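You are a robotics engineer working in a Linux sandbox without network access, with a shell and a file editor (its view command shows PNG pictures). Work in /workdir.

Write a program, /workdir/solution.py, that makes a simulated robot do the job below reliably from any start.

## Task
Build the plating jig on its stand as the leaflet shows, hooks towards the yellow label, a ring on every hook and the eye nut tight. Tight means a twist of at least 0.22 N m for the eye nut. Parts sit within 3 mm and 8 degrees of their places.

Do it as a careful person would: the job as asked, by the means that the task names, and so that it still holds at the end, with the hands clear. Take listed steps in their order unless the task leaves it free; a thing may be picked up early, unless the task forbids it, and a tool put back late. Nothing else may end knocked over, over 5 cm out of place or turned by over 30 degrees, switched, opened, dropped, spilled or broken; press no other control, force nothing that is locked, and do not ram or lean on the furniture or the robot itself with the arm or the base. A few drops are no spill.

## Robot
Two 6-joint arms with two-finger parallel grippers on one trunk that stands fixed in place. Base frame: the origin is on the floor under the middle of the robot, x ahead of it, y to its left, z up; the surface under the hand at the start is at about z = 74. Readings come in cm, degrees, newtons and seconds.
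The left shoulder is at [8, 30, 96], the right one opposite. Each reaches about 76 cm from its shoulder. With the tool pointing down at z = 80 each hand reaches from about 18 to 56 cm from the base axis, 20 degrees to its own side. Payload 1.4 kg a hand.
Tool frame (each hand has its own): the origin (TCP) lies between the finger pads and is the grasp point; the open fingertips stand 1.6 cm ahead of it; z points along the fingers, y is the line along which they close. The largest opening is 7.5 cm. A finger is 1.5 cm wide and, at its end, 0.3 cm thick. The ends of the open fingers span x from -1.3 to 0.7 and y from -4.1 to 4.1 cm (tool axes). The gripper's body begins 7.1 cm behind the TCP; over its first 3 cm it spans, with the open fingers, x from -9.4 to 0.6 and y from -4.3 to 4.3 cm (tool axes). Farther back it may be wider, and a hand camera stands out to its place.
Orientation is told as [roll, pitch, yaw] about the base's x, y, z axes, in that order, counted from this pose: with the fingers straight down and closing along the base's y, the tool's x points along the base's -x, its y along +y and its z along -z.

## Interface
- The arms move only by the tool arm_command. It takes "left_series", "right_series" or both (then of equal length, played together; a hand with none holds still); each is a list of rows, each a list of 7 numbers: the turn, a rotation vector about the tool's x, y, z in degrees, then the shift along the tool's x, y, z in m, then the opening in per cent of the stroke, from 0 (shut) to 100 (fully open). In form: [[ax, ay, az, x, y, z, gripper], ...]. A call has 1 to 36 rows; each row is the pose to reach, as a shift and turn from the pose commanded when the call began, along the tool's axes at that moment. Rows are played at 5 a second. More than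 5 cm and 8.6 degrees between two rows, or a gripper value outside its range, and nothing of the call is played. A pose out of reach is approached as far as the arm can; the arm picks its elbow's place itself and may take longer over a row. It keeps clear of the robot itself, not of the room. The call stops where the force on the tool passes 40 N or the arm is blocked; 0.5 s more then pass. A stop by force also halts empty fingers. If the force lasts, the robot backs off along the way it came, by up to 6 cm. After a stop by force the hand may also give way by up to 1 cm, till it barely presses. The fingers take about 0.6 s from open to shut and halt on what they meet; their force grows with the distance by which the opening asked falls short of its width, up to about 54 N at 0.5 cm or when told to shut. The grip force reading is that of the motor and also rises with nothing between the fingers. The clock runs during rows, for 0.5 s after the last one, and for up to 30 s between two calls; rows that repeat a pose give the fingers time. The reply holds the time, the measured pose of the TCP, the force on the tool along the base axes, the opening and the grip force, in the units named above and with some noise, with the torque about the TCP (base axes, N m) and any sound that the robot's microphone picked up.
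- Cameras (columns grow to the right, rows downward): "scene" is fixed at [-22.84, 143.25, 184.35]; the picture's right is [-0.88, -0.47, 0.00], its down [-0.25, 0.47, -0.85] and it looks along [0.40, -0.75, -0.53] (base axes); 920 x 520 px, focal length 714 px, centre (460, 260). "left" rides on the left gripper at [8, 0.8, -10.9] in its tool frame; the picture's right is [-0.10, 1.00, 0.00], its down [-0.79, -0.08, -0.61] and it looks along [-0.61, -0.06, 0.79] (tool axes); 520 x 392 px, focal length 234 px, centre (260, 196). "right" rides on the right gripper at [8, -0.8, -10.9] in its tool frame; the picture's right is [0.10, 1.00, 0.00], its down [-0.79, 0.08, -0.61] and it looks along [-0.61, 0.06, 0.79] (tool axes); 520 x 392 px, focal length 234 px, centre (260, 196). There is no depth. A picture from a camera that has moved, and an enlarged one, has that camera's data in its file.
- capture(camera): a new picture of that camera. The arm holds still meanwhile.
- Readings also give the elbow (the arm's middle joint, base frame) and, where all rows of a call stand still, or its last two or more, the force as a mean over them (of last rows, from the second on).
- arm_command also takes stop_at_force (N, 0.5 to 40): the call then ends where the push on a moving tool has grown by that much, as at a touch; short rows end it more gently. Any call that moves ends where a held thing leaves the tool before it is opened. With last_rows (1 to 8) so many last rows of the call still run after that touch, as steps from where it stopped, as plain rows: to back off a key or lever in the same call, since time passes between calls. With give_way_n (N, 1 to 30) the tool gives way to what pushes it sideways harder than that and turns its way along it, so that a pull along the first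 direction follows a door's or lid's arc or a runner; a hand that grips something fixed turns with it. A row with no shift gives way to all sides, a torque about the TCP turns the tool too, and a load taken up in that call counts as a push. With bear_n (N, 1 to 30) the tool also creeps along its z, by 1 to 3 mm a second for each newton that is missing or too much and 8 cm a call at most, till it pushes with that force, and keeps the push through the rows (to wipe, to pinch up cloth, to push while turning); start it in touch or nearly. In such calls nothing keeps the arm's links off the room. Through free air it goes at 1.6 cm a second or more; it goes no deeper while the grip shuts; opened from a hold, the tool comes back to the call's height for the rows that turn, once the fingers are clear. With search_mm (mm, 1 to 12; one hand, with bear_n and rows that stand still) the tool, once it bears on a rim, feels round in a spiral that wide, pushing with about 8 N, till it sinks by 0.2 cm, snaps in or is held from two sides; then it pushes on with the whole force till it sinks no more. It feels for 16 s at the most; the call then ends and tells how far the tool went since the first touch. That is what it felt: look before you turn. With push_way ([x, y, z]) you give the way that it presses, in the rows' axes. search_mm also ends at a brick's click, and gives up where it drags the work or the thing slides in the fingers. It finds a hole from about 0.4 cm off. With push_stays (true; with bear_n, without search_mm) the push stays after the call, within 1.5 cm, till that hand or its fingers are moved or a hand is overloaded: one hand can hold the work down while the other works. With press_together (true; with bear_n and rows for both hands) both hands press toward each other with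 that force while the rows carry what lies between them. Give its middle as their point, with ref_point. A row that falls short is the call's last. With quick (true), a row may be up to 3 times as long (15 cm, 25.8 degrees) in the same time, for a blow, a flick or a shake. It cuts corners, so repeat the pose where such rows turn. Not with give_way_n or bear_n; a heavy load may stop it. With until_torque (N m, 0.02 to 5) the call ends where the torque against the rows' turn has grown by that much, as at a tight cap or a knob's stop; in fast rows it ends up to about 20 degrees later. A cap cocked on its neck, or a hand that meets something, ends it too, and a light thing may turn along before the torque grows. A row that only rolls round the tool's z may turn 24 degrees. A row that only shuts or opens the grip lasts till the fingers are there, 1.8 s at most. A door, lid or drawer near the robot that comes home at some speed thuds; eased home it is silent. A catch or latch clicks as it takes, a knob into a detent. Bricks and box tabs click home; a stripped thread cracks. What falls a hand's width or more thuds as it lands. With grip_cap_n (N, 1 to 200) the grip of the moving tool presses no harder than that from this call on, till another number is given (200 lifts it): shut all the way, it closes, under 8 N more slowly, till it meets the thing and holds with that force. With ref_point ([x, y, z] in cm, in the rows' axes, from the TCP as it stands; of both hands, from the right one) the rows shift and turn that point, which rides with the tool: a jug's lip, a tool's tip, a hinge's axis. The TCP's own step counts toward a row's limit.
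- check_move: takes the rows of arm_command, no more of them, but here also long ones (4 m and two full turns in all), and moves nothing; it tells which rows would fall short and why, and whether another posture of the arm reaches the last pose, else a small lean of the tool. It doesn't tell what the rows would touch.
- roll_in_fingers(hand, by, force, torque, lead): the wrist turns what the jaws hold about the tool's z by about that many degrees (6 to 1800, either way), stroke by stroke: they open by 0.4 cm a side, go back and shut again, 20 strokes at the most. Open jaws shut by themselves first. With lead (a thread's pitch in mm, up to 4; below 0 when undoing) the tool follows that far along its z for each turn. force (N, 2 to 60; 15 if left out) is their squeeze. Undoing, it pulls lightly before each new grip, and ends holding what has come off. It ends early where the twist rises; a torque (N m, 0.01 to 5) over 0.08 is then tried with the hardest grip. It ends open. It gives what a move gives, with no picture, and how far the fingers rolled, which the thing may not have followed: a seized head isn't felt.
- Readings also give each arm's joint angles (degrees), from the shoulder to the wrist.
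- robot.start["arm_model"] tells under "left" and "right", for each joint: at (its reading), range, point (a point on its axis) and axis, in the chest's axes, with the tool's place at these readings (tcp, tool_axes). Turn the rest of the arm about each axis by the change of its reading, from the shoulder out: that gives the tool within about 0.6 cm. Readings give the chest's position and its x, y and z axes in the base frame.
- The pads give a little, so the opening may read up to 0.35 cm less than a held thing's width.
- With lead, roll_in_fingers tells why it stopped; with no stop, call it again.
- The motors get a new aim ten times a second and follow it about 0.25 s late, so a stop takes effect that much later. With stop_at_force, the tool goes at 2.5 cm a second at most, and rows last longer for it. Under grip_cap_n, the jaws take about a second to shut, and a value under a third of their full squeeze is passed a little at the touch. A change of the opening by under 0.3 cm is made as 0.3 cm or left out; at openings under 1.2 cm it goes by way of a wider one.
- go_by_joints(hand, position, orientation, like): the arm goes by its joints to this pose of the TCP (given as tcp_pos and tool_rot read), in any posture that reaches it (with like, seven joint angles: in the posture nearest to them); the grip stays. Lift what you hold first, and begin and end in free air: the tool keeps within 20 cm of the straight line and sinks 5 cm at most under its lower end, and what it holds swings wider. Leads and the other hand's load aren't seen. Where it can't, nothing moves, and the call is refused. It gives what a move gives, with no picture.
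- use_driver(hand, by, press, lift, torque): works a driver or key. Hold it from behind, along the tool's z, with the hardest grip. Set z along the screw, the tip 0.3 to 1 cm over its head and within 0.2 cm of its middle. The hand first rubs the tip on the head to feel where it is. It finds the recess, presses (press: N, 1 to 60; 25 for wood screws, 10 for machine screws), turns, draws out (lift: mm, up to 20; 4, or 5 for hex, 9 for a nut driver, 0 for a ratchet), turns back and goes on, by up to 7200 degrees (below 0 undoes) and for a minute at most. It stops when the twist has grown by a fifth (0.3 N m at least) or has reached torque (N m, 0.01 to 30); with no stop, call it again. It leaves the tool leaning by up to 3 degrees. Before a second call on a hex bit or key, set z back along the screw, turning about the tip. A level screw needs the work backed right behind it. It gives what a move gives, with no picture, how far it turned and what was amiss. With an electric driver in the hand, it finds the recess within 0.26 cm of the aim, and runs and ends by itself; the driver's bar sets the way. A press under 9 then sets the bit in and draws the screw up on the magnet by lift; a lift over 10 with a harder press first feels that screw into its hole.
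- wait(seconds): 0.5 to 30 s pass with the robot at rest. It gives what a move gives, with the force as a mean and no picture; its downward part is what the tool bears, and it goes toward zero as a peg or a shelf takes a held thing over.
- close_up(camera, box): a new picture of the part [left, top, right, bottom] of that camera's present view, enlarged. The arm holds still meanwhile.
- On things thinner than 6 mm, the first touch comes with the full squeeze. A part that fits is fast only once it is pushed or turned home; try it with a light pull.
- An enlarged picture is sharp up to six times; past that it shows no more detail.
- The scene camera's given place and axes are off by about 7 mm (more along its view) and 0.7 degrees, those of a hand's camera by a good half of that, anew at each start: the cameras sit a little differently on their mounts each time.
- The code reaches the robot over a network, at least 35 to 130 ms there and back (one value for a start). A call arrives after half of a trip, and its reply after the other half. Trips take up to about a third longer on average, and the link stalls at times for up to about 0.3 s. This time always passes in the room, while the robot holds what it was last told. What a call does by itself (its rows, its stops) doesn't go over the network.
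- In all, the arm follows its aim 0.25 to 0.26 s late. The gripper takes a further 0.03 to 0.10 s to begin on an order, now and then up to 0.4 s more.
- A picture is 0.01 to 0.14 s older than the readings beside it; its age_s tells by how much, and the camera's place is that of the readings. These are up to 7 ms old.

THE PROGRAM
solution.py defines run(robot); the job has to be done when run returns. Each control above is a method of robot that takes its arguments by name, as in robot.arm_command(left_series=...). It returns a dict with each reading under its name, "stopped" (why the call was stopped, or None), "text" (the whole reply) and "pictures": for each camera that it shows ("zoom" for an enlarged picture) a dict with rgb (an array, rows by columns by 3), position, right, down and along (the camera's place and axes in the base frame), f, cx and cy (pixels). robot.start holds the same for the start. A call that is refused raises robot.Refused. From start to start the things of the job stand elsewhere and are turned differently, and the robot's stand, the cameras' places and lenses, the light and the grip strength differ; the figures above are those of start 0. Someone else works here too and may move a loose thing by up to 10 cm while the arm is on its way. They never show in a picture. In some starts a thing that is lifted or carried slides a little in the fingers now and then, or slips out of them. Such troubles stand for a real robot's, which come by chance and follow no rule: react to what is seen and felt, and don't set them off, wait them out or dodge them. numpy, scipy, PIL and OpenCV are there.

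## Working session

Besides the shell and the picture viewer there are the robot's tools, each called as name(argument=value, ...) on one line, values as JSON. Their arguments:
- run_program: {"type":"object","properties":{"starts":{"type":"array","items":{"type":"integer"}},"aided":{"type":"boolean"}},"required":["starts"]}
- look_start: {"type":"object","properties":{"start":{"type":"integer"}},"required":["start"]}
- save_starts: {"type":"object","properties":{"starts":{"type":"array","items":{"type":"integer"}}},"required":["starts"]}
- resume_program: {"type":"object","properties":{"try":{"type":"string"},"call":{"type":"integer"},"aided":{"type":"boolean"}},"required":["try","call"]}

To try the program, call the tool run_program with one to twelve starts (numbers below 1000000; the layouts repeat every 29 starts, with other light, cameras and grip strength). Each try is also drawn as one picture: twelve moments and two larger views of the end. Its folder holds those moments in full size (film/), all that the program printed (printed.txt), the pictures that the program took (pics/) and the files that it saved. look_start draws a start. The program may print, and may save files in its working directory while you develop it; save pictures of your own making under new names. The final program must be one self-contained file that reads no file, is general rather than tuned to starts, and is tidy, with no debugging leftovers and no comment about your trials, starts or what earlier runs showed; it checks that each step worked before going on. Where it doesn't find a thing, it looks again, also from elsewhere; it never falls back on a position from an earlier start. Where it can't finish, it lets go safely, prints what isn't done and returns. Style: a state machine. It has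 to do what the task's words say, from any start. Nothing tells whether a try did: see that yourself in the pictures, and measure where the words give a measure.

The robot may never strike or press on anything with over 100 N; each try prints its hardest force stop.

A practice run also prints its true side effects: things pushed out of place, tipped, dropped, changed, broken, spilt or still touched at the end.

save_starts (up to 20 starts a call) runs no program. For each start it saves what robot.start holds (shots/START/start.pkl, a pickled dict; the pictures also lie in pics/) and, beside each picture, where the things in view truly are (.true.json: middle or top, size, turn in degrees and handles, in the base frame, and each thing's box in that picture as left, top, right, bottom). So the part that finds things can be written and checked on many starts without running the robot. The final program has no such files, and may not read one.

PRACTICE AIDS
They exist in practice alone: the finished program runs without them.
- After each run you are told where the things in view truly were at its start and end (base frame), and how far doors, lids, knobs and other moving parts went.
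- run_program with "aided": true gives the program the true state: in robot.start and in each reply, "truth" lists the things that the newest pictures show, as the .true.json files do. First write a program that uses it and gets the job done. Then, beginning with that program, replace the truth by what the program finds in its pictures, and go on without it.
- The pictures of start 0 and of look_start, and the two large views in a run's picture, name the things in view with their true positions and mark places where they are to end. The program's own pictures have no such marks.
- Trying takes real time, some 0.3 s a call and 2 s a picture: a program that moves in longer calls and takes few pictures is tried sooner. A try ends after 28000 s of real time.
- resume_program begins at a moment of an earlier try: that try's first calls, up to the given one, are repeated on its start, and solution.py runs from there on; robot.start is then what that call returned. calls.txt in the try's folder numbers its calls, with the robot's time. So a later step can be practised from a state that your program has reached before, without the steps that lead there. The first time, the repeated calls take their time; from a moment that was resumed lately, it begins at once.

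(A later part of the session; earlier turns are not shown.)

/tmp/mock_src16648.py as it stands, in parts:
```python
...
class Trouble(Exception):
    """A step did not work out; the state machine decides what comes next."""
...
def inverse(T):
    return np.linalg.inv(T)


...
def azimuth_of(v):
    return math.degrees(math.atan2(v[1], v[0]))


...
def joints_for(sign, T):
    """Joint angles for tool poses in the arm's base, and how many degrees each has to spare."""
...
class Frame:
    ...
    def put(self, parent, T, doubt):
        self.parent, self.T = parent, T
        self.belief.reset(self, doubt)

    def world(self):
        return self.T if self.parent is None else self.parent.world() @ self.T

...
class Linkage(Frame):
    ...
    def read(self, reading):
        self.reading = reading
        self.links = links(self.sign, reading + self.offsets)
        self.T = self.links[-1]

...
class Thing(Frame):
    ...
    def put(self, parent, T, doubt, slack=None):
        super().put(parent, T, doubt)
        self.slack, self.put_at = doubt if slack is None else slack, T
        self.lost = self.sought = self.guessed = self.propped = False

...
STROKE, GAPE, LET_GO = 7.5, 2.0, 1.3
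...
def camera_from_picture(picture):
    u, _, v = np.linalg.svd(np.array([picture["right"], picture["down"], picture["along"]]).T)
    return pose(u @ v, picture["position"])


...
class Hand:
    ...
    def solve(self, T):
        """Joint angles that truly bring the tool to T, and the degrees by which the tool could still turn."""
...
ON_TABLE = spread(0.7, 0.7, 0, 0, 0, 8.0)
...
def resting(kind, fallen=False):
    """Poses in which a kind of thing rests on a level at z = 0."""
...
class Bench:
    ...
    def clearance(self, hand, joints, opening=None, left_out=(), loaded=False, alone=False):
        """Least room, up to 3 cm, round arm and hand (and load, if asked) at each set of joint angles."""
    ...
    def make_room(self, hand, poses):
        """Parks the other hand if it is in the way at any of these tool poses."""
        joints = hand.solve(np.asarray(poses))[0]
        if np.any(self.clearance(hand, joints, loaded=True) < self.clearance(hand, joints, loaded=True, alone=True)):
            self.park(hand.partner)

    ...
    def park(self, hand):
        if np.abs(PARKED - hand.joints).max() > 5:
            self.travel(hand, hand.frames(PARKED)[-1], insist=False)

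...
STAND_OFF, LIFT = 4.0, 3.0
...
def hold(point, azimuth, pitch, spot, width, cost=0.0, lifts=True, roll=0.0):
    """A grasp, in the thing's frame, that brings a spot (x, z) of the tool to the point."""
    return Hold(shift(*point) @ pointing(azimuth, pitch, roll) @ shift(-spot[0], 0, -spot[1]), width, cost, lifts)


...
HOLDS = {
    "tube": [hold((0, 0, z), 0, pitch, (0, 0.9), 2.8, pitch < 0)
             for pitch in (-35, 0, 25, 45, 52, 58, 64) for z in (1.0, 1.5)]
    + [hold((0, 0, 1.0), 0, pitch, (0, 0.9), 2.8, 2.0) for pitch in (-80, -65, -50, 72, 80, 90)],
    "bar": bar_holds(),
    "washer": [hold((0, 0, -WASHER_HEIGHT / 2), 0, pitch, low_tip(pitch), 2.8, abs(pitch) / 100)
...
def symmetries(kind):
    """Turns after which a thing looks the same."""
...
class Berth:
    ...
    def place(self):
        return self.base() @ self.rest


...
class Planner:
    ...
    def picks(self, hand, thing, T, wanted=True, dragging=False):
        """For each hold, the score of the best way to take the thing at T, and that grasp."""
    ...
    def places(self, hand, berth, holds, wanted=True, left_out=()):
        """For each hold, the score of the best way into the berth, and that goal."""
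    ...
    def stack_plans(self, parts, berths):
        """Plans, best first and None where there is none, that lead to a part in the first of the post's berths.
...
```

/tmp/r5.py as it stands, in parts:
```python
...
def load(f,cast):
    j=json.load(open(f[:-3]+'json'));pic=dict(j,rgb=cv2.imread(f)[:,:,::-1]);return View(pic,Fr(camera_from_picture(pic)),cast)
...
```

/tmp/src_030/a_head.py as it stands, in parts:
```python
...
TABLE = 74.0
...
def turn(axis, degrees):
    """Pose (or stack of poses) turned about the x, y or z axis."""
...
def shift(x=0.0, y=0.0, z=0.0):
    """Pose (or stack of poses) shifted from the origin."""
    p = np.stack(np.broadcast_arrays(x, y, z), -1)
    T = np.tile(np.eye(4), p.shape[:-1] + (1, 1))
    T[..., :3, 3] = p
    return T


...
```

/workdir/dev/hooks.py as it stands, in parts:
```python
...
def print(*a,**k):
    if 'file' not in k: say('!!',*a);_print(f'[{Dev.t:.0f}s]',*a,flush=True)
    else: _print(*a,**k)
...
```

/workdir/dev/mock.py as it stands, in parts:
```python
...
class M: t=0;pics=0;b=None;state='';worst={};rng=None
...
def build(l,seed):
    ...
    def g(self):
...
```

```bash
cd /workdir && sed -n 176,183p src/b_shapes.py; sed -n 125,183p src/a_head.py; cat > /tmp/near.py <<'E'
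import sys;args=sys.argv[1:];sys.argv=['x'];__name__='m'
exec(open('/workdir/dev/mock.py').read())
def state(l,kind,x,y,yaw,seed=0):
    b=build(l,seed);be=b.bench
    keep=[t for t in be.things if t.kind==kind][0]
    be.things=[t for t in be.things if t.kind in('stand','rack','leaflet') or t is keep]
    keep.put(None,shift(x,y,TABLE)@turn('z',yaw)@resting(kind)[0],ON_TABLE)
    berth=[e for e in b.berths if e.kind==kind][-1]
    return b,keep,berth
def report(b,t,berth):
    P=b.planner
    for h in b.bench.hands:
        s=P.picks(h,t,t.world())[0];d=P.picks(h,t,t.world(),dragging=True)[0];pl=P.places(h,berth,HOLDS[t.kind],left_out=[t])[0]
        holds=HOLDS[t.kind];g=symmetries(t.kind)@np.array([k.pose for k in holds])[:,None];tools=(t.world()@g).reshape(-1,4,4)
        q,sp=h.solve(tools);q2,sp2=h.solve(tools@shift(z=-STAND_OFF));ok=np.minimum(sp,sp2)>3
        w=np.repeat([k.width for k in holds],g.shape[1])+GAPE
        c=np.minimum(b.bench.clearance(h,q,w,[t],alone=True),b.bench.clearance(h,q2,w,[t],alone=True))
        print(' ',h.side,'picks',np.flatnonzero(np.isfinite(s)),'drag',np.flatnonzero(np.isfinite(d)),'places',np.flatnonzero(np.isfinite(pl)))
        print('     reachable',[(int(k//g.shape[1]),round(float(c[k]),1)) for k in np.flatnonzero(ok)][:40])
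    t0=time.process_time()
    p=next(filter(None,P.stack_plans([t],[berth])),None)
    print('  plan',p and (p.hand.side,p.hold.cost,p.hold.lifts,p.berth.place()[:3,3]),round(time.process_time()-t0,1))
if not args:
  for case in ((14,'nut',20.5,0.9,-2),(15,'bar',23.4,42.9,180)):
    print(case);report(*state(*case))
E
N=0 python /tmp/near.py
```

```text
JIG = Shape([(block((-6, 2.5), (-14.5, 14.5), (0, 25.5)), "unknown")])
CAMERA = Shape([(block((7, 10.5), (-2.5, 2.5), (-13.6, -10.2)), "robot"),
                (block((0, 7), (-1, 1), (-13, -11)), "robot")])
TRUNK = Shape([(block((-20, 12), (-47, 47), (-22, -9)), "robot"), (block((-20, 10), (-47, 47), (-9, -4)), "robot"),
               (block((-20, -4), (-6, 6), (-4, 70)), "robot")])
FOG = Shape([(block((0, 60), (-70, 70), (0, 27)), "unknown")])
MIST = Shape([(block((18, 100), (-70, 110), (0, 7)), "unknown")])


def pointing(azimuth, pitch, roll=0.0):
    """Tool orientation: fingers raised by pitch from straight down, towards the azimuth."""
    return turn("z", azimuth) @ turn("y", -np.asarray(pitch)) @ DOWN @ turn("z", roll)


# ---------------------------------------------------------------- the arms' kinematics

LIMITS = np.array([[-148, 173], [-88, 118], [2, 175], [-88, 88], [2, 178], [-118, 118]], float)
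USABLE = LIMITS + np.array([[1.5, -1.5], [1.5, -1.5], [25, -1.5], [1.5, -1.5], [8, -8], [1.5, -1.5]])
UPPER_ARM, FOREARM, FOREARM_RISE, WRIST, HAND, HAND_OFFSET, SHOULDER = 26.4, 24.5, 6.0, 7.4, 16.63, 4.4, 2.0
JOINT_AXES = (2, 1, 1, 1, 0, 2)


def links(sign, q):
    """Frames of the six joints and of the tool, from the arm's base; sign is 1 on the left."""
    q = np.asarray(q, float)
    base = turn("z", -sign * q[..., 0])
    shoulder = base @ shift(SHOULDER) @ turn("y", q[..., 1])
    elbow = shoulder @ shift(z=UPPER_ARM) @ turn("y", q[..., 2] - 90)
    wrist = elbow @ shift(FOREARM, 0, FOREARM_RISE) @ turn("y", q[..., 3] - 90)
    swing = wrist @ shift(z=-WRIST) @ turn("x", sign * (q[..., 4] - 90))
    roll = swing @ turn("z", sign * q[..., 5])
    return base, shoulder, elbow, wrist, swing, roll, roll @ shift(-HAND_OFFSET, 0, -HAND) @ DOWN


def moments(sign, q, weights):
    """Joint torques in N m that hold up some weights: each a link's number, a point on it, and newtons."""
    frames, torques = links(sign, q), np.zeros(np.shape(q))
    for link, point, newtons in weights:
        place = (frames[link] @ [*point, 1])[..., :3]
        for k, T in enumerate(frames[:min(link + 1, 6)]):
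            torques[..., k] += np.cross(T[..., :3, JOINT_AXES[k]], place - T[..., :3, 3])[..., 2] * newtons / 100
    return torques * [-sign, 1, 1, 1, sign, sign]


def joints_for(sign, T):
    """Joint angles for tool poses in the arm's base, and how many degrees each has to spare."""
    R = T[..., :3, :3]
    V = T[..., :3, 3] - R @ [HAND_OFFSET, 0, HAND]
    azimuth = np.degrees(np.arctan2(V[..., 1], V[..., 0]))
    level = turn("z", -azimuth)[..., :3, :3] @ R
    pitch = np.arctan2(-level[..., 0, 2], -level[..., 2, 2])
    swing = np.degrees(np.arcsin(np.clip(level[..., 1, 2], -1, 1)))
    out = np.hypot(V[..., 0], V[..., 1]) - SHOULDER + WRIST * np.sin(pitch)
    up = V[..., 2] + WRIST * np.cos(pitch)
    fore = math.hypot(FOREARM, FOREARM_RISE)
    cosine = (out ** 2 + up ** 2 - UPPER_ARM ** 2 - fore ** 2) / (2 * UPPER_ARM * fore)
    bend = np.arccos(np.clip(cosine, -1, 1))
    shoulder = np.degrees(np.arctan2(out, up) - np.arctan2(fore * np.sin(bend), UPPER_ARM + fore * np.cos(bend)))
    elbow = np.degrees(bend + math.atan2(FOREARM_RISE, FOREARM))
    wrist = (np.degrees(pitch) - shoulder - elbow) % 360 - 180
    rest = (turn("x", -swing) @ turn("y", -np.degrees(pitch)))[..., :3, :3] @ level @ DOWN[:3, :3]
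    roll = np.degrees(np.arctan2(rest[..., 1, 0], rest[..., 0, 0]))
    q = np.stack([-sign * azimuth, shoulder, elbow, wrist, 90 + sign * swing, sign * roll], -1)
    spare = np.minimum(q - LIMITS[:, 0], LIMITS[:, 1] - q)
    spare[..., 2] = np.minimum(spare[..., 2], (np.degrees(bend) - 14) / 2 - 100 * np.maximum(cosine - 1, 0))
    spare[..., 4] -= 8
    return q, spare
(14, 'nut', 20.5, 0.9, -2)
  left picks [11] drag [11] places [ 0  1  5  6  7  8  9 10 11 15 16 17 18 19 20 21 22 23 24 25 26 27 32 33 34]
     reachable [(2, -2.7), (3, -2.6), (4, -2.3), (5, -2.2), (6, -2.2), (7, -2.2), (8, -2.1), (9, -2.1), (10, -8.3), (11, 0.6), (11, -7.5), (12, -1.5), (12, -7.7), (13, -4.3), (13, -4.4), (14, -2.6), (15, -4.3), (16, -7.9), (17, -7.3), (18, -7.7), (19, -7.0), (20, -2.5), (21, -3.3), (22, -4.1), (23, -10.8), (24, -10.3), (32, -7.6), (33, -7.4)]
  right picks [11] drag [11] places [ 9 20 21 22 25 26 27 28 33 34]
     reachable [(2, -2.2), (3, -2.3), (4, -2.3), (5, -2.4), (6, -2.5), (7, -2.5), (8, -2.6), (9, -2.6), (10, -8.3), (11, 0.6), (11, -7.5), (12, -1.6), (12, -7.7), (13, -4.4), (13, -4.4), (14, -2.6), (15, -4.3), (16, -7.9), (17, -7.3), (18, -7.7), (19, -7.0), (20, -2.9), (21, -4.1), (22, -4.8), (23, -10.5), (24, -10.3), (32, -7.6), (33, -7.4)]
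  plan ('left', 1.5, True, array([44.5, 18.7, 99.5])) 0.0
(15, 'bar', 23.4, 42.9, 180)
  left picks [] drag [26 38 39 40 41 42 43 44 45 47 48] places [  0   1   2   3   4  10  76  77  78  79  80  81  82  83  84  85  86  87  88  89  90  91  92  93  94  95  96  97  98  99 100 101 102 103]
     reachable [(5, -5.2), (26, 0.6), (34, 0.1), (35, 0.1), (36, 0.1), (37, 0.1), (38, 0.7), (39, 0.6), (40, 0.6), (41, 0.7), (42, 0.6), (43, 0.6), (44, 0.6), (45, 0.6), (47, 0.6), (48, 0.6), (54, -5.3)]
  right picks [] drag [49 50 51] places [10 79 81]
     reachable [(49, 0.6), (50, 0.6), (51, 0.8), (52, -1.5), (54, -3.9)]
  plan ('right', 0.5, False, array([25.8, 31.1, 74. ])) 0.1
```

```bash
cd /workdir && grep -n '"nut"' -B1 -A6 src/b_shapes.py | head -50; grep -n "EYE_CENTRE" src/[ab]*.py; python - <<'E'
import glob
from PIL import Image, ImageDraw
rows=[]
W=Image.new('RGB',(6*330,4*250))
for r,s in enumerate((181,187,186,178)):
    fs=sorted(glob.glob(f'/workdir/runs/030_start{s}/pics/*.png'))[-12:]
    pick=[fs[k] for k in (6,7,8,9,10,11)] if s!=178 else fs[:6]
    for c,f in enumerate(pick):
        im=Image.open(f).convert('RGB').resize((330,249));ImageDraw.Draw(im).text((3,3),f'{s} '+f.split('/')[-1],fill=(255,255,0));W.paste(im,(330*c,250*r))
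W.save('/workdir/v/a.png')
E
awk '{t=$2+0; if ($4!="close_up") printf "%s:%s:%s ", $1,$2,substr($4,1,2)}' runs/030_start183/calls.txt | grep -o "[0-9]*:[0-9.]*:go" | tr '\n' ' '
```

```text
160-    "washer": Shape([(drum(1.4, -WASHER_HEIGHT / 2, WASHER_HEIGHT / 2), "copper")], slim=0.4),
161:    "nut": Shape([(drum(1.2, 0, 1.4), "copper")]
162-                 + [(block((-0.25, 0.25), (0.58 * sign, 1.12 * sign), (1.4, 2.4)), "copper") for sign in (1, -1)],
163-                 wire=(upright_circle(1.42, EYE_CENTRE), 0.35, "copper"), slim=0.35),
164-    "large ring": Shape(wire=(upright_circle(2.16), 0.245, "steel"), slim=0.2, rough=0.03),
165-    "triangle ring": Shape(wire=(rounded_triangle(3.0, 0.65), 0.205, "steel"), slim=0.2, rough=0.03),
166-    "small ring": Shape(wire=(upright_circle(1.5), 0.2, "brass"), slim=0.2, rough=0.03),
167-}
168:STACK_KINDS = ("tube", "bar", "washer", "nut")
169-RING_KINDS = ("large ring", "triangle ring", "small ring")
170-RING_SLOTS = [(kind, shift((slot - 1.5) * SLOT_PITCH, (1 - row) * ROW_PITCH, RACK_FLOOR - SHAPES[kind].corners[0, 2]))
171-              for row, kind in enumerate(RING_KINDS) for slot in range(4)]
172-LINK_SHAPES = {1: Shape([(block((-3, 3), (-3.3, 3.3), (-3, UPPER_ARM + 3)), "robot")]),
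173-               2: Shape([(block((-3, FOREARM + 3), (-3.3, 3.3), (0, FOREARM_RISE + 3)), "robot")]),
174-               3: Shape([(block((-3, 7), (-3.3, 3.3), (-WRIST - 3, 3)), "robot")])}
--
211-        balls = [(0, 0, z, 1.4) for z in (-1.6, 0, 1.6)]
212:    elif kind == "nut":
213-        balls = [(0, 0, 1.1, 1.15)] + [(*point, 0.45) for point in SHAPES[kind].wire[0][::4]]
214-    elif kind == "washer":
215-        balls = [(*point, 0.25) for point in circle(1.15, 8)]
216-    else:
217-        balls = [(*point, SHAPES[kind].wire[1]) for point in SHAPES[kind].wire[0][::3]]
218-    return np.c_[balls, np.zeros((len(balls), 2))]
src/b_shapes.py:109:TUBE_LENGTH, HUB_HEIGHT, WASHER_HEIGHT, EYE_CENTRE = 6.0, 1.6, 0.5, 3.35
src/b_shapes.py:163:                 wire=(upright_circle(1.42, EYE_CENTRE), 0.35, "copper"), slim=0.35),
247:463.9:go 250:468.2:go 253:472.7:go 256:477.4:go 259:482.0:go 262:486.9:go 265:491.6:go 268:496.1:go 271:503.3:go 274:507.0:go 279:513.8:go 282:521.6:go 285:526.0:go 287:532.1:go 780:1452.1:go 831:1612.2:go 835:1618.3:go 
```

View /workdir/v/a.png

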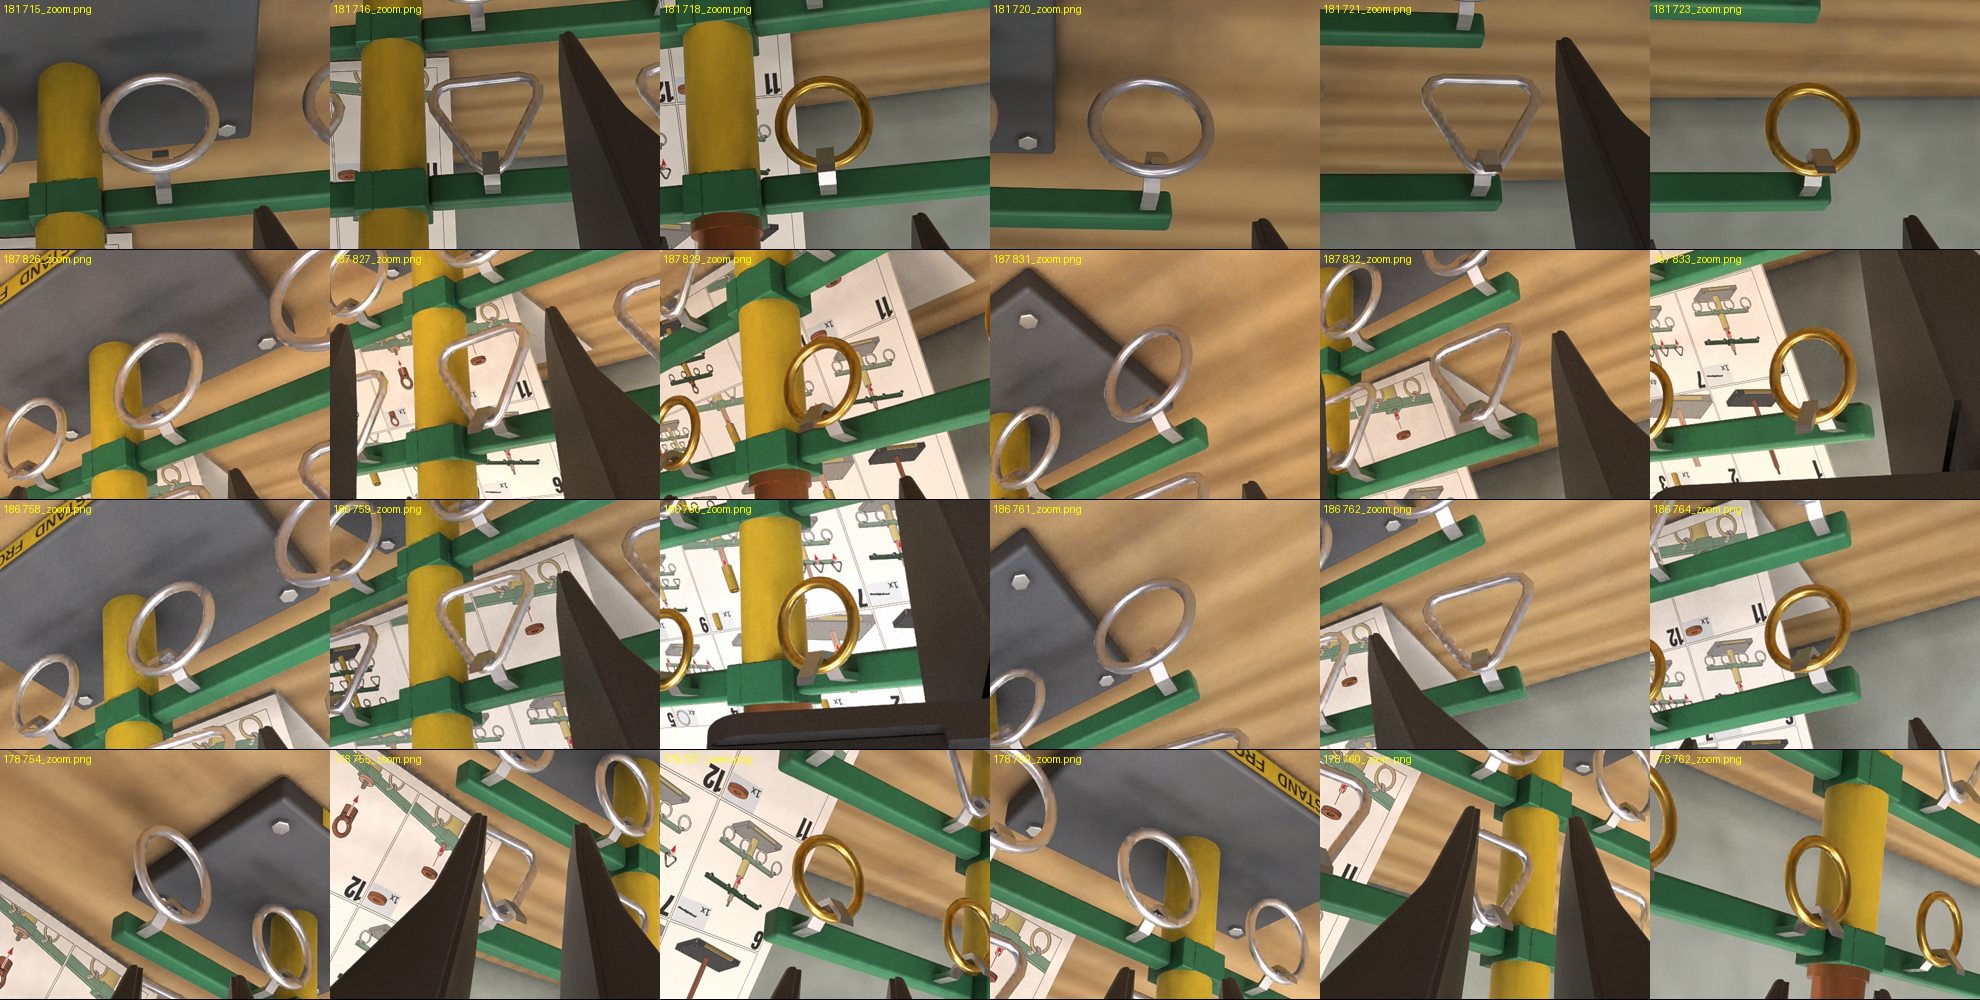

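```bash
cd /workdir && ls runs/030_start183/film; sed -n '232,296p' runs/030_start183/calls.txt | awk '{printf "%s:%s:%s ", $1,$2,substr($4,1,3)}'; echo; ls runs/030_start183/pics | awk -F_ '$1>240 && $1<330' | grep json | tr '\n' ' '; cat runs/030_start183/pics/$(ls runs/030_start183/pics | grep json | sed -n 100p); grep -n "PARKED =" src/*.py; for s in 187 178; do awk '$4=="go_by_joints"{printf "%s:%s ", $1,$2}' runs/030_start$s/calls.txt; echo; done; grep -h -i -B3 "out of its reach" runs/02[4-9]*/log.txt | cut -c1-330 | head -60
```

```text
00_0s.png
01_49s.png
02_99s.png
03_144s.png
04_236s.png
05_375s.png
06_587s.png
07_768s.png
08_950s.png
09_1110s.png
10_1369s.png
11_1650s.png
232:432.2:arm 233:434.2:arm 234:435.6:arm 235:437.9:arm 236:438.0:cap 237:448.1:arm 238:448.2:clo 239:450.5:arm 240:450.7:clo 241:453.4:arm 242:455.0:arm 243:457.0:arm 244:457.1:clo 245:460.2:arm 246:461.2:arm 247:463.9:go_ 248:464.7:arm 249:465.7:arm 250:468.2:go_ 251:469.0:arm 252:470.0:arm 253:472.7:go_ 254:473.6:arm 255:474.6:arm 256:477.4:go_ 257:478.2:arm 258:479.2:arm 259:482.0:go_ 260:482.9:arm 261:483.9:arm 262:486.9:go_ 263:487.8:arm 264:488.8:arm 265:491.6:go_ 266:492.5:arm 267:493.5:arm 268:496.1:go_ 269:497.0:arm 270:498.0:arm 271:503.3:go_ 272:504.2:arm 273:505.2:arm 274:507.0:go_ 275:507.8:arm 276:508.9:arm 277:510.9:arm 278:512.0:arm 279:513.8:go_ 280:514.6:arm 281:515.6:arm 282:521.6:go_ 283:522.4:arm 284:523.5:arm 285:526.0:go_ 286:530.4:arm 287:532.1:go_ 288:539.9:arm 289:542.1:arm 290:542.3:clo 291:545.5:arm 292:547.0:arm 293:550.6:arm 294:550.7:clo 295:554.5:arm 296:554.6:clo 
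241_zoom.json 251_zoom.json 253_zoom.json 255_left.json 261_left.json 264_zoom.json 265_zoom.json 267_zoom.json 268_zoom.json 276_left.json 279_zoom.json 281_zoom.json 285_zoom.json {"position": [41.83, -6.27, 78.58], "right": [0.9928, -0.0948, 0.0735], "down": [-0.0579, 0.1586, 0.9856], "along": [-0.1051, -0.9828, 0.152], "f": 573.1, "cx": 294.3, "cy": 341.9, "age_s": 0.123}src/e_bench.py:17:PARKED = np.array([-30.0, -45, 120, 72, 90, 0])
63:105.0 260:476.5 263:481.1 268:501.3 387:723.4 521:990.7 703:1333.1 749:1462.7 753:1468.2 
156:273.6 304:550.1 432:792.9 529:986.7 601:1119.6 612:1135.6 689:1366.1 693:1371.6 
[1006s c519]   mv l 10 at [41.99 29.1  98.86] miss [ 0.11 -0.05  0.04] 0.3 F [-4.4, 0.9, -2.0] w 0.34 51.0
[1007s c520]   >> right hand out of reach, approached as far as the arm can: row 4 (row 4: the arm would meet the other arm; short by 0.7 cm and 1.0 degrees)
[1007s c520]   mv r 5 at [ 24.22  18.   103.87] miss [-0.07 -0.88  0.19] 3.5 F [-0.3, -5.4, -2.9] w 1.66 0.0
[1007s c520] !! going to look: the arm did not get there: out of its reach
--
[446s c255] == bring cpu 48
[449s c256]   >> right hand out of reach, approached as far as the arm can: row 1 (row 1: the arm would meet the other arm; short by 2.5 cm and 6.0 degrees)
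[449s c256]   mv r 19 at [ 46.68 -10.81 107.66] miss [28.51 25.86  4.09] 105.0 F [-1.7, -0.4, -1.5] w 1.83 0.0
[449s c256] !! bring: the arm did not get there: out of its reach
--
[450s c257] !! anchoring the right arm: a move was refused: it found no way there; nothing moved
[452s c258]   >> right hand out of reach, approached as far as the arm can: row 1 (row 1: the arm would meet the other arm; short by 2.0 cm and 5.0 degrees)
[452s c258]   mv r 19 at [ 46.7  -10.79 107.68] miss [28.53 25.88  4.1 ] 105.1 F [-1.6, -0.1, -1.3] w 1.83 0.1
[452s c258] !! bring: the arm did not get there: out of its reach
--
[769s c393]   mv l 40 at [35.46 -4.31 95.06] miss [ 0.07 -0.03  0.16] 0.3 F [-3.2, 2.2, -0.4] w 0.35 55.6
[772s c394]   >> right hand out of reach, approached as far as the arm can: row 10 (row 10: the arm would meet the robot's body; short by 0.5 cm and 2.0 degrees)
[772s c394]   mv r 15 at [ 24.76 -23.81 101.7 ] miss [ 1.73 -7.41  0.53] 23.9 F [1.0, -0.5, 2.7] w 7.49 0.0
[772s c394] !! going to look: the arm did not get there: out of its reach
```

View /workdir/runs/030_start183/film.png

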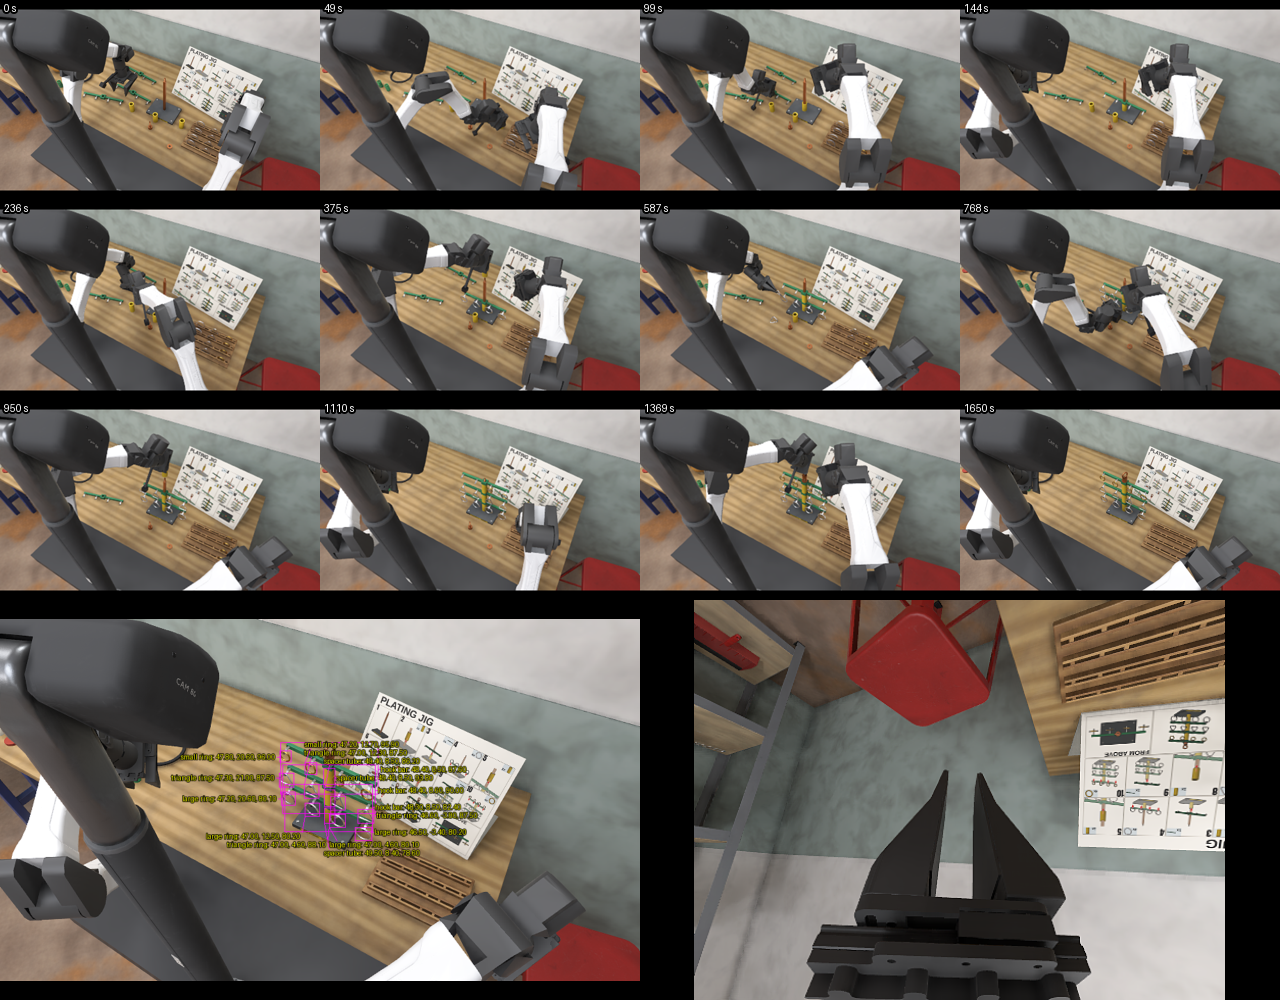

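```bash
cd /workdir && cat > /tmp/pj.py <<'E'
import sys;args=sys.argv[1:];sys.argv=['x'];__name__='m'
exec(open('/workdir/dev/mock.py').read())
import json
b=build(9,9);hands=b.bench.hands
def show(run,lo,hi):
    calls=[l.split() for l in open(f'/workdir/runs/{run}/calls.txt')]
    pc=[c for c in calls if c[-1] in('close_up','capture')]
    fs=sorted(glob.glob(f'/workdir/runs/{run}/pics/*.json'),key=lambda f:int(f.split('/')[-1].split('_')[0]))
    fs=[f for f in fs if not f.split('/')[-1].startswith('000')]
    print(run,len(pc),len(fs))
    for c,f in zip(pc,fs):
        if lo<=int(c[0])<=hi:
            C=camera_from_picture(json.load(open(f)));o=[]
            for h in hands:
                T=C@inverse(h.mount);q,sp=joints_for(h.sign,inverse(h.origin)@T)
                if sp.min()>-3: o.append((h.side,q.round()))
            print(c[:2],f.split('/')[-1],T[:3,3],*o)
show('030_start183',215,300);show('030_start187',245,275)
E
python /tmp/pj.py; grep -h ">>.*out of reach" runs/02[4-9]*/log.txt | grep -o "(row [0-9]*: [^;]*" | sed 's/row [0-9]*://' | sort | uniq -c | sort -rn | head
```

```text
030_start183 326 326
['216', '403.0'] 255_left.json [65.6 37.2 76.6] ('left', array([ -9.,  58.,  81.,  -7.,  79., -13.]))
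['222', '414.6'] 261_left.json [66.8 37.1 78.6] ('left', array([ -9.,  57.,  76.,  -2.,  79., -12.]))
['224', '420.4'] 264_zoom.json [ 47.5   8.3 104. ] ('left', array([ 35.,  13.,  88.,  34., 117.,  23.])) ('right', array([ 50.,  44.,  41.,  57., 126.,  49.]))
['225', '420.8'] 265_zoom.json [ 41.6 -10.9 108. ] ('right', array([ 15.,   2.,  92.,  45.,  48., -37.]))
['227', '423.1'] 267_zoom.json [ 47.5   8.4 102.9] ('left', array([ 35.,  12.,  91.,  31., 117.,  23.])) ('right', array([ 50.,  42.,  47.,  52., 126.,  48.]))
['228', '423.4'] 268_zoom.json [ 41.6 -10.9 108. ] ('right', array([ 15.,   2.,  92.,  45.,  48., -37.]))
['236', '438.0'] 276_left.json [44.1  8.3 93.8] ('left', array([ 38.,  11., 114.,  11., 120.,  26.])) ('right', array([ 53.,  35.,  79.,  28., 128.,  51.]))
['238', '448.2'] 279_zoom.json [ 40.4 -17.5  81.7] ('left', array([ 46.,  51.,  88., -11.,  54., -27.]))
['240', '450.7'] 281_zoom.json [ 40.4 -19.7  80.3] ('left', array([ 47.,  57.,  79.,  -7.,  51., -26.]))
['244', '457.1'] 285_zoom.json [ 40.5 -21.3  82.8] ('left', array([ 47.,  58.,  72.,  -1.,  49., -28.]))
['290', '542.3'] 334_zoom.json [34.6 21.1 79.8] ('left', array([ -9.,  26., 138.,   3.,  29., -35.]))
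['294', '550.7'] 338_zoom.json [33.6 24.6 78.8] ('left', array([-16.,  28., 135.,  14.,  30., -49.]))
['296', '554.6'] 341_zoom.json [24.4 24.9 90. ] ('left', array([ 14., -33., 147.,  40.,  83., -19.]))
['298', '557.4'] 343_zoom.json [28.2 19.3 92. ] ('left', array([ 26.,  -3., 121.,  53.,  93.,  12.]))
['300', '559.6'] 345_zoom.json [27.3 20.5 91.4] ('left', array([ 25., -10., 128.,  48.,  93.,   7.]))
030_start187 299 299
['248', '443.6'] 287_left.json [48.8  2.7 94.7] ('left', array([ 40.,  23.,  97.,  14., 120.,  30.])) ('right', array([ 45.,  32.,  83.,  22., 125.,  39.]))
['250', '456.5'] 289_zoom.json [ 44.3 -22.4  82.2] ('left', array([ 46.,  64.,  62.,  -1.,  53., -24.]))
['252', '459.1'] 291_zoom.json [ 44.7 -24.5  80.9] ('left', array([ 47.,  72.,  50.,   4.,  52., -23.]))
['257', '469.7'] 297_zoom.json [ 45.1 -26.2  84.2] ('left', array([ 47.,  77.,  33.,  16.,  50., -22.]))
['270', '504.2'] 311_zoom.json [ 40.7   8.9 100.1] ('left', array([ 40.,  23.,  74.,  75., 126.,  87.])) ('right', array([49., 34., 61., 50., 96.,  9.]))
['271', '504.5'] 312_zoom.json [ 40.7   8.9 100.1] ('left', array([ 40.,  23.,  74.,  75., 126.,  87.])) ('right', array([49., 34., 61., 50., 96.,  9.]))
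['272', '504.8'] 313_zoom.json [48.3 18.  90.5] ('left', array([-6., 46., 86., 57., 31., 80.]))
['273', '505.1'] 314_zoom.json [48.3 18.  90.5] ('left', array([-6., 46., 86., 57., 31., 80.]))
     12 ( the arm would meet the other arm
     10 ( the arm can't take that pose from this posture
      1 ( the arm would meet the robot's body
```

```bash
cd /workdir && python - <<'E'
import sys
sys.path.insert(0,'/workdir/dev'); from ed import sub
sub('g_job','''        bench.make_room(hand, self.planned @ shift(z=[-STAND_OFF, 0]))
''','''        if self.planned[1, 3] * hand.sign < 0 and not bench.giver:
            bench.park(hand.partner)
        bench.make_room(hand, self.planned @ shift(z=[-STAND_OFF, 0]))
''')
sub('g_job','''        """Brings the open hand before the part and looks whether that is still as planned."""
''','''        """Brings the open hand before the part and looks whether that is still as planned.

        An arm that reaches across the middle might be shut in by the other one, so that is parked first.
        """
''')
sub('e_bench','''                raise Trouble(f"the arm did not get there: {hand.reply['stopped'] or 'out of its reach'}")
''','''                reason, hindered = hand.reply["stopped"] or "out of its reach", "other arm" in hand.reply["text"]
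                if hindered and insist and not self.giver:
                    self.park(hand.partner)
                raise Trouble(f"the arm did not get there: {'the other is in the way' if hindered else reason}")
''')
sub('f_plan','''    """By the eye, flat or across; for a nut that has toppled, by the collar or with the fingertips across the eye."""
''','''    """By the eye, flat or across; if the nut stands cramped or has toppled, by the collar or with the fingertips."""
''')
sub('f_plan','''             for pitch in (-45, -35, -20, 0, 12, 25, 40, 48, 54, 57)]
''','''             for pitch in (-45, -40, -35, -30, -20, 0, 12, 25, 40, 48, 54, 57)]
    holds += [hold((0, 0, 0.9), 90 + skew, pitch, (0, 1.1), 2.4, 3.5)
              for skew in (-30, -15, 15, 30) for pitch in (-40, -25, 0, 20, 35, 50, 58)]
''')
sub('f_plan','''        """A plan that pulls a far thing along the table towards the robot."""
''','''        """A plan that pulls a far thing along the table towards a shoulder, or one that is too near away from it."""
''')
sub('f_plan','''            pull = length * turn("z", azimuth_of(hand.origin[:3, 3] - T[:3, 3]) + aside)[:3, 0]
''','''            inward = (hand.origin - T)[:3, 3]
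            pull = length * turn("z", azimuth_of(inward) + aside + 180 * (np.linalg.norm(inward[:2]) < 30))[:3, 0]
''')
sub('f_plan','''or else drags it nearer."""''','''or else drags it."""''')
E
cat > /tmp/near2.py <<'E'
import sys;A=sys.argv[1:];sys.argv=['x','y']
exec(open('/tmp/near.py').read())
kind=A[0]
cases=dict(nut=[(x,y,a) for x in (20.2,22.5) for y in (-20,0,12,30,45) for a in (0,45,90,135)],
 washer=[(x,y,0) for x in (20.2,22.5) for y in (-30,-20,0,12,30,45)],tube=[(x,y,0) for x in (20.5,22.5) for y in (-30,-20,0,12,30,45)],
 bar=[(x,y,a) for x in (22,24.5,27) for y in (20,32,43,56) for a in (0,180,165,195)])[kind]
for x,y,a in cases:
    b,t,berth=state(15,kind,x,y,a);seq='';t0=time.process_time()
    for k in range(5):
        p=next(filter(None,b.planner.stack_plans([t],[berth])),None)
        if p is None: seq+='FAIL';break
        seq+=p.hand.side[0]+('' if p.berth.anchor else '~' if p.hold.lifts else '>')
        if p.berth.anchor: break
        t.put(None,p.berth.rest,ON_TABLE);t.tries['moved']+=1
    print((x,y,a),seq,'%.0f'%(time.process_time()-t0),end=' | ',flush=True)
E
export OMP_NUM_THREADS=1; (N=0 timeout 80 python /tmp/near2.py bar > /tmp/n1.txt 2>&1 & (for k in nut washer tube; do N=0 timeout 40 python /tmp/near2.py $k; echo; done > /tmp/n2.txt 2>&1); wait); cat /tmp/n1.txt; echo; cat /tmp/n2.txt
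```

```text
(22, 20, 0) FAIL 0 | (22, 20, 180) FAIL 0 | (22, 20, 165) l>l~l 1 | (22, 20, 195) l>l~l 1 | (22, 32, 0) FAIL 0 | (22, 32, 180) FAIL 0 | (22, 32, 165) l>l~l 1 | (22, 32, 195) l>l~l 1 | (22, 43, 0) l>l 0 | (22, 43, 180) l>l~l 1 | (22, 43, 165) l>l~l 1 | (22, 43, 195) l>l~l 1 | (22, 56, 0) l 0 | (22, 56, 180) l~l 1 | (22, 56, 165) l~l 1 | (22, 56, 195) l~l 1 | (24.5, 20, 0) l~l 1 | (24.5, 20, 180) l~l 1 | (24.5, 20, 165) l~l 1 | (24.5, 20, 195) l~l 1 | (24.5, 32, 0) l~l 1 | (24.5, 32, 180) l~l 1 | (24.5, 32, 165) l~l 1 | (24.5, 32, 195) l~l 1 | (24.5, 43, 0) l~l 1 | (24.5, 43, 180) l~l 1 | (24.5, 43, 165) l~l 1 | (24.5, 43, 195) l~l 1 | (24.5, 56, 0) l 0 | (24.5, 56, 180) l~l 1 | (24.5, 56, 165) l~l 1 | (24.5, 56, 195) l~l 1 | (27, 20, 0) l~l 1 | (27, 20, 180) l~l 1 | (27, 20, 165) l~l 1 | (27, 20, 195) l~l 1 | (27, 32, 0) l~l 1 | (27, 32, 180) l~l 1 | (27, 32, 165) l~l 1 | (27, 32, 195) l~l 1 | (27, 43, 0) l~l 1 | (27, 43, 180) l~l 1 | (27, 43, 165) l~l 1 | (27, 43, 195) l~l 1 | (27, 56, 0) l 0 | (27, 56, 180) l~l 1 | (27, 56, 165) l~l 1 | (27, 56, 195) l~l 1 | 
(20.2, -20, 0) r~l 0 | (20.2, -20, 45) r~l 0 | (20.2, -20, 90) r~l 0 | (20.2, -20, 135) l 0 | (20.2, 0, 0) l 0 | (20.2, 0, 45) l 0 | (20.2, 0, 90) l 0 | (20.2, 0, 135) l 0 | (20.2, 12, 0) l 0 | (20.2, 12, 45) l 0 | (20.2, 12, 90) l 0 | (20.2, 12, 135) l 0 | (20.2, 30, 0) l 0 | (20.2, 30, 45) l 0 | (20.2, 30, 90) l 0 | (20.2, 30, 135) l 0 | (20.2, 45, 0) l 0 | (20.2, 45, 45) l 0 | (20.2, 45, 90) l 0 | (20.2, 45, 135) l 0 | (22.5, -20, 0) r~l 0 | (22.5, -20, 45) l 0 | (22.5, -20, 90) l 0 | (22.5, -20, 135) l 0 | (22.5, 0, 0) l 0 | (22.5, 0, 45) l 0 | (22.5, 0, 90) l 0 | (22.5, 0, 135) l 0 | (22.5, 12, 0) l 0 | (22.5, 12, 45) l 0 | (22.5, 12, 90) l 0 | (22.5, 12, 135) l 0 | (22.5, 30, 0) l 0 | (22.5, 30,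 45) l 0 | (22.5, 30, 90) l 0 | (22.5, 30, 135) l 0 | (22.5, 45, 0) l 0 | (22.5, 45, 45) l 0 | (22.5, 45, 90) l 0 | (22.5, 45, 135) l 0 | 
(20.2, -30, 0) r~l 0 | (20.2, -20, 0) l 0 | (20.2, 0, 0) l 0 | (20.2, 12, 0) l 0 | (20.2, 30, 0) l 0 | (20.2, 45, 0) l 0 | (22.5, -30, 0) r~l 0 | (22.5, -20, 0) l 0 | (22.5, 0, 0) l 0 | (22.5, 12, 0) l 0 | (22.5, 30, 0) l 0 | (22.5, 45, 0) l 0 | 
(20.5, -30, 0) r~l 0 | (20.5, -20, 0) l 0 | (20.5, 0, 0) l 0 | (20.5, 12, 0) l 0 | (20.5, 30, 0) l 0 | (20.5, 45, 0) l 0 | (22.5, -30, 0) l 0 | (22.5, -20, 0) l 0 | (22.5, 0, 0) l 0 | (22.5, 12, 0) l 0 | (22.5, 30, 0) l 0 | (22.5, 45, 0) l 0 | 
```

```bash
cd /workdir && sed -i 's/for skew in (-30, -15, 15, 30) for pitch/for skew in (-27, -15, 15, 27) for pitch/' src/f_plan.py && cat > /tmp/pj2.py <<'E'
exec(open('/tmp/pj.py').read().split("def show")[0])
def listing(run):
    calls=[l.split() for l in open(f'/workdir/runs/{run}/calls.txt')]
    pc=[c for c in calls if c[-1] in('close_up','capture')]
    fs=sorted(glob.glob(f'/workdir/runs/{run}/pics/*.json'),key=lambda f:int(f.split('/')[-1].split('_')[0]))
    fs=[f for f in fs if not f.split('/')[-1].startswith('000')]
    return [(int(c[0]),float(c[1]),f,(camera_from_picture(json.load(open(f)))@inverse(hands[0].mount))) for c,f in zip(pc,fs)]
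if args:
  for run,lo,hi in [a.split(':') for a in args]:
    print(run,' '.join(f"{c}/{f.split('/')[-1][:3]}{T[:3,3].round().astype(int).tolist()}".replace(' ','') for c,t,f,T in listing('030_start'+run) if int(lo)<=t<=int(hi)))
E
python /tmp/pj2.py 178:800:1200 180:850:1250; for s in 178 180 182 187; do ls runs/030_start$s/film | tr '\n' ' '; echo; done; grep -c "not as it was seen" runs/029*/printed.txt; grep -h "not as it was seen" runs/02[4-9]*/printed.txt | sort | uniq -c
```

```text
178 440/489[47,33,78] 442/491[52,9,103] 443/492[44,-7,108] 445/494[53,9,102] 446/495[44,-7,108] 453/503[50,9,101] 455/505[49,-30,83] 457/507[50,-30,80] 462/512[50,-30,82] 465/515[38,2,105] 466/516[38,2,105] 467/517[48,-6,99] 468/518[48,-6,99] 471/521[38,2,105] 472/522[52,-6,98] 476/527[38,2,105] 477/528[52,-10,100] 479/530[52,-30,83] 481/532[44,-30,83] 483/534[54,-30,83] 485/536[54,-29,81] 489/540[53,-30,83] 491/542[51,-29,82] 493/545[53,-29,80] 497/549[53,-30,82] 501/553[38,14,102] 502/554[38,14,102] 503/555[48,2,99] 504/556[48,2,99] 507/559[38,14,102] 508/560[52,1,99] 512/564[38,14,102] 513/565[51,-2,100] 515/567[44,-25,80] 517/569[45,-27,79] 521/574[45,-28,80] 525/578[49,19,100] 526/579[49,19,100] 531/584[37,4,105] 532/585[52,19,99] 536/589[37,4,105] 537/590[51,18,102] 540/593[39,-26,81] 542/595[40,-28,79] 546/600[41,-29,82] 548/602[49,11,100] 549/603[49,11,100] 553/607[32,-1,104] 554/608[52,11,99] 558/612[32,-1,103] 559/613[50,9,101] 561/615[48,23,103] 562/616[48,23,103] 564/618[43,14,107] 566/620[45,5,105] 569/623[41,1,78] 572/626[35,-5,97] 573/627[35,-5,97] 576/631[41,2,77] 578/633[43,1,76] 582/637[43,-1,78] 584/639[54,9,103] 586/641[54,9,102] 591/646[51,10,102] 593/648[37,2,80] 595/650[39,2,78] 599/654[40,2,80] 604/659[55,9,106] 605/660[38,-9,108] 608/664[55,9,104] 609/665[38,-9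,109] 614/670[52,8,105] 617/673[51,8,104] 619/675[55,9,102] 624/680[55,8,102] 629/685[55,8,102] 634/691[55,9,102]
180 469/521[53,-29,84] 471/523[53,-29,81] 475/527[53,-30,83] 479/531[37,14,105] 480/532[37,14,105] 481/533[48,3,101] 482/534[48,3,101] 485/537[37,14,105] 486/538[51,3,100] 490/542[37,14,105] 491/543[51,-1,101] 493/545[44,-25,81] 495/548[45,-26,79] 500/553[45,-28,81] 504/557[41,7,110] 505/558[41,7,110] 506/559[49,15,99] 507/560[49,15,99] 510/563[41,7,110] 511/564[52,14,99] 515/568[41,7,110] 516/569[52,18,100] 518/572[40,-27,83] 520/574[40,-28,80] 524/578[40,-29,82] 530/584[32,28,107] 531/585[32,28,107] 532/586[48,19,101] 533/587[48,19,101] 537/591[32,28,107] 538/592[51,19,101] 542/596[32,28,107] 543/597[51,16,102] 545/600[38,29,105] 547/602[44,11,109] 549/604[51,26,98] 551/606[51,24,97] 558/613[49,23,98] 561/616[38,14,109] 562/617[38,14,109] 563/618[49,22,99] 564/619[49,22,99] 567/622[38,14,109] 568/623[53,23,98] 572/627[38,14,109] 573/628[52,26,99] 575/630[42,34,102] 577/632[42,26,102] 580/636[42,20,103] 582/638[43,-7,106] 584/640[47,1,98] 586/642[49,3,97] 592/648[47,4,99] 595/651[36,15,112] 596/652[36,15,112] 597/653[46,4,99] 598/654[46,4,99] 601/657[36,15,112] 602/658[50,4,99] 606/662[36,15,112] 607/663[46,3,99] 609/665[48,23,102] 610/666[48,23,102] 612/668[43,14,105] 613/669[43,14,105] 615/672[57,-29,79] 617/674[59,-29,78] 626/683[50,-26,89] 627/684[50,-26,89] 629/686[59,-31,79] 631/688[60,-29,78] 635/692[61,-28,80] 637/694[53,9,106] 641/698[53,9,105] 643/700[53,9,105] 648/705[50,8,105] 650/708[31,-8,80] 652/710[32,-10,78] 656/714[32,-11,80] 662/720[55,9,105] 663/721[46,-7,114] 666/724[55,9,104] 667/725[39,-7,117] 670/728[55,9,104] 671/729[39,-7,117] 676/734[51,8,105] 679/737[51,8,105] 681/739[55,9,103] 686/745[55,8,103]
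00_0s.png 01_47s.png 02_94s.png 03_145s.png 04_218s.png 05_341s.png 06_475s.png 07_740s.png 08_867s.png 09_1016s.png 10_1256s.png 11_1401s.png 
00_0s.png 01_51s.png 02_90s.png 03_151s.png 04_230s.png 05_358s.png 06_500s.png 07_724s.png 08_854s.png 09_1054s.png 10_1233s.png 11_1492s.png 
00_0s.png 01_41s.png 02_76s.png 03_160s.png 04_230s.png 05_340s.png 06_484s.png 07_674s.png 08_882s.png 09_1088s.png 10_1287s.png 11_1452s.png 
00_0s.png 01_39s.png 02_94s.png 03_147s.png 04_243s.png 05_336s.png 06_528s.png 07_730s.png 08_902s.png 09_1054s.png 10_1302s.png 11_1499s.png 
runs/029_start166/printed.txt:1
runs/029_start167/printed.txt:0
runs/029_start168/printed.txt:4
runs/029_start169/printed.txt:4
runs/029_start170/printed.txt:2
runs/029_start171/printed.txt:1
runs/029_start172/printed.txt:0
runs/029_start173/printed.txt:1
runs/029_start174/printed.txt:1
runs/029_start175/printed.txt:1
runs/029_start176/printed.txt:3
runs/029_start177/printed.txt:1
      1 [1013s] reach: the small ring is not as it was seen
      1 [1018s] grasp: the small ring is not as it was seen
      1 [1084s] grasp: the small ring is not as it was seen
      1 [1089s] reach: the nut is not as it was seen
      1 [127s] grasp: the bar is not as it was seen
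      1 [147s] reach: the large ring is not as it was seen
      1 [149s] grasp: the bar is not as it was seen
      1 [161s] reach: the large ring is not as it was seen
      1 [171s] reach: the bar is not as it was seen
      1 [345s] reach: the large ring is not as it was seen
      1 [371s] reach: the large ring is not as it was seen
      1 [388s] reach: the large ring is not as it was seen
      1 [482s] reach: the bar is not as it was seen
      1 [534s] reach: the triangle ring is not as it was seen
      1 [545s] reach: the triangle ring is not as it was seen
      1 [711s] reach: the triangle ring is not as it was seen
      1 [735s] reach: the triangle ring is not as it was seen
      1 [752s] grasp: the small ring is not as it was seen
      1 [760s] reach: the bar is not as it was seen
      1 [762s] reach: the bar is not as it was seen
      1 [762s] reach: the small ring is not as it was seen
      1 [766s] reach: the small ring is not as it was seen
      1 [776s] grasp: the triangle ring is not as it was seen
      2 [776s] reach: the small ring is not as it was seen
      1 [780s] reach: the small ring is not as it was seen
      1 [784s] reach: the small ring is not as it was seen
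      1 [804s] reach: the small ring is not as it was seen
      1 [805s] grasp: the small ring is not as it was seen
      1 [808s] grasp: the small ring is not as it was seen
      2 [808s] reach: the small ring is not as it was seen
      1 [811s] reach: the small ring is not as it was seen
      1 [817s] reach: the small ring is not as it was seen
      1 [833s] reach: the small ring is not as it was seen
      1 [834s] grasp: the small ring is not as it was seen
      1 [845s] grasp: the small ring is not as it was seen
      1 [850s] grasp: the small ring is not as it was seen
      2 [862s] grasp: the small ring is not as it was seen
      1 [868s] reach: the small ring is not as it was seen
      1 [877s] grasp: the small ring is not as it was seen
      1 [888s] reach: the small ring is not as it was seen
      1 [892s] grasp: the small ring is not as it was seen
      1 [951s] grasp: the small ring is not as it was seen
      1 [962s] grasp: the small ring is not as it was seen
      1 [97s] grasp: the bar is not as it was seen
      1 [97s] reach: the bar is not as it was seen
      1 [980s] grasp: the small ring is not as it was seen
```

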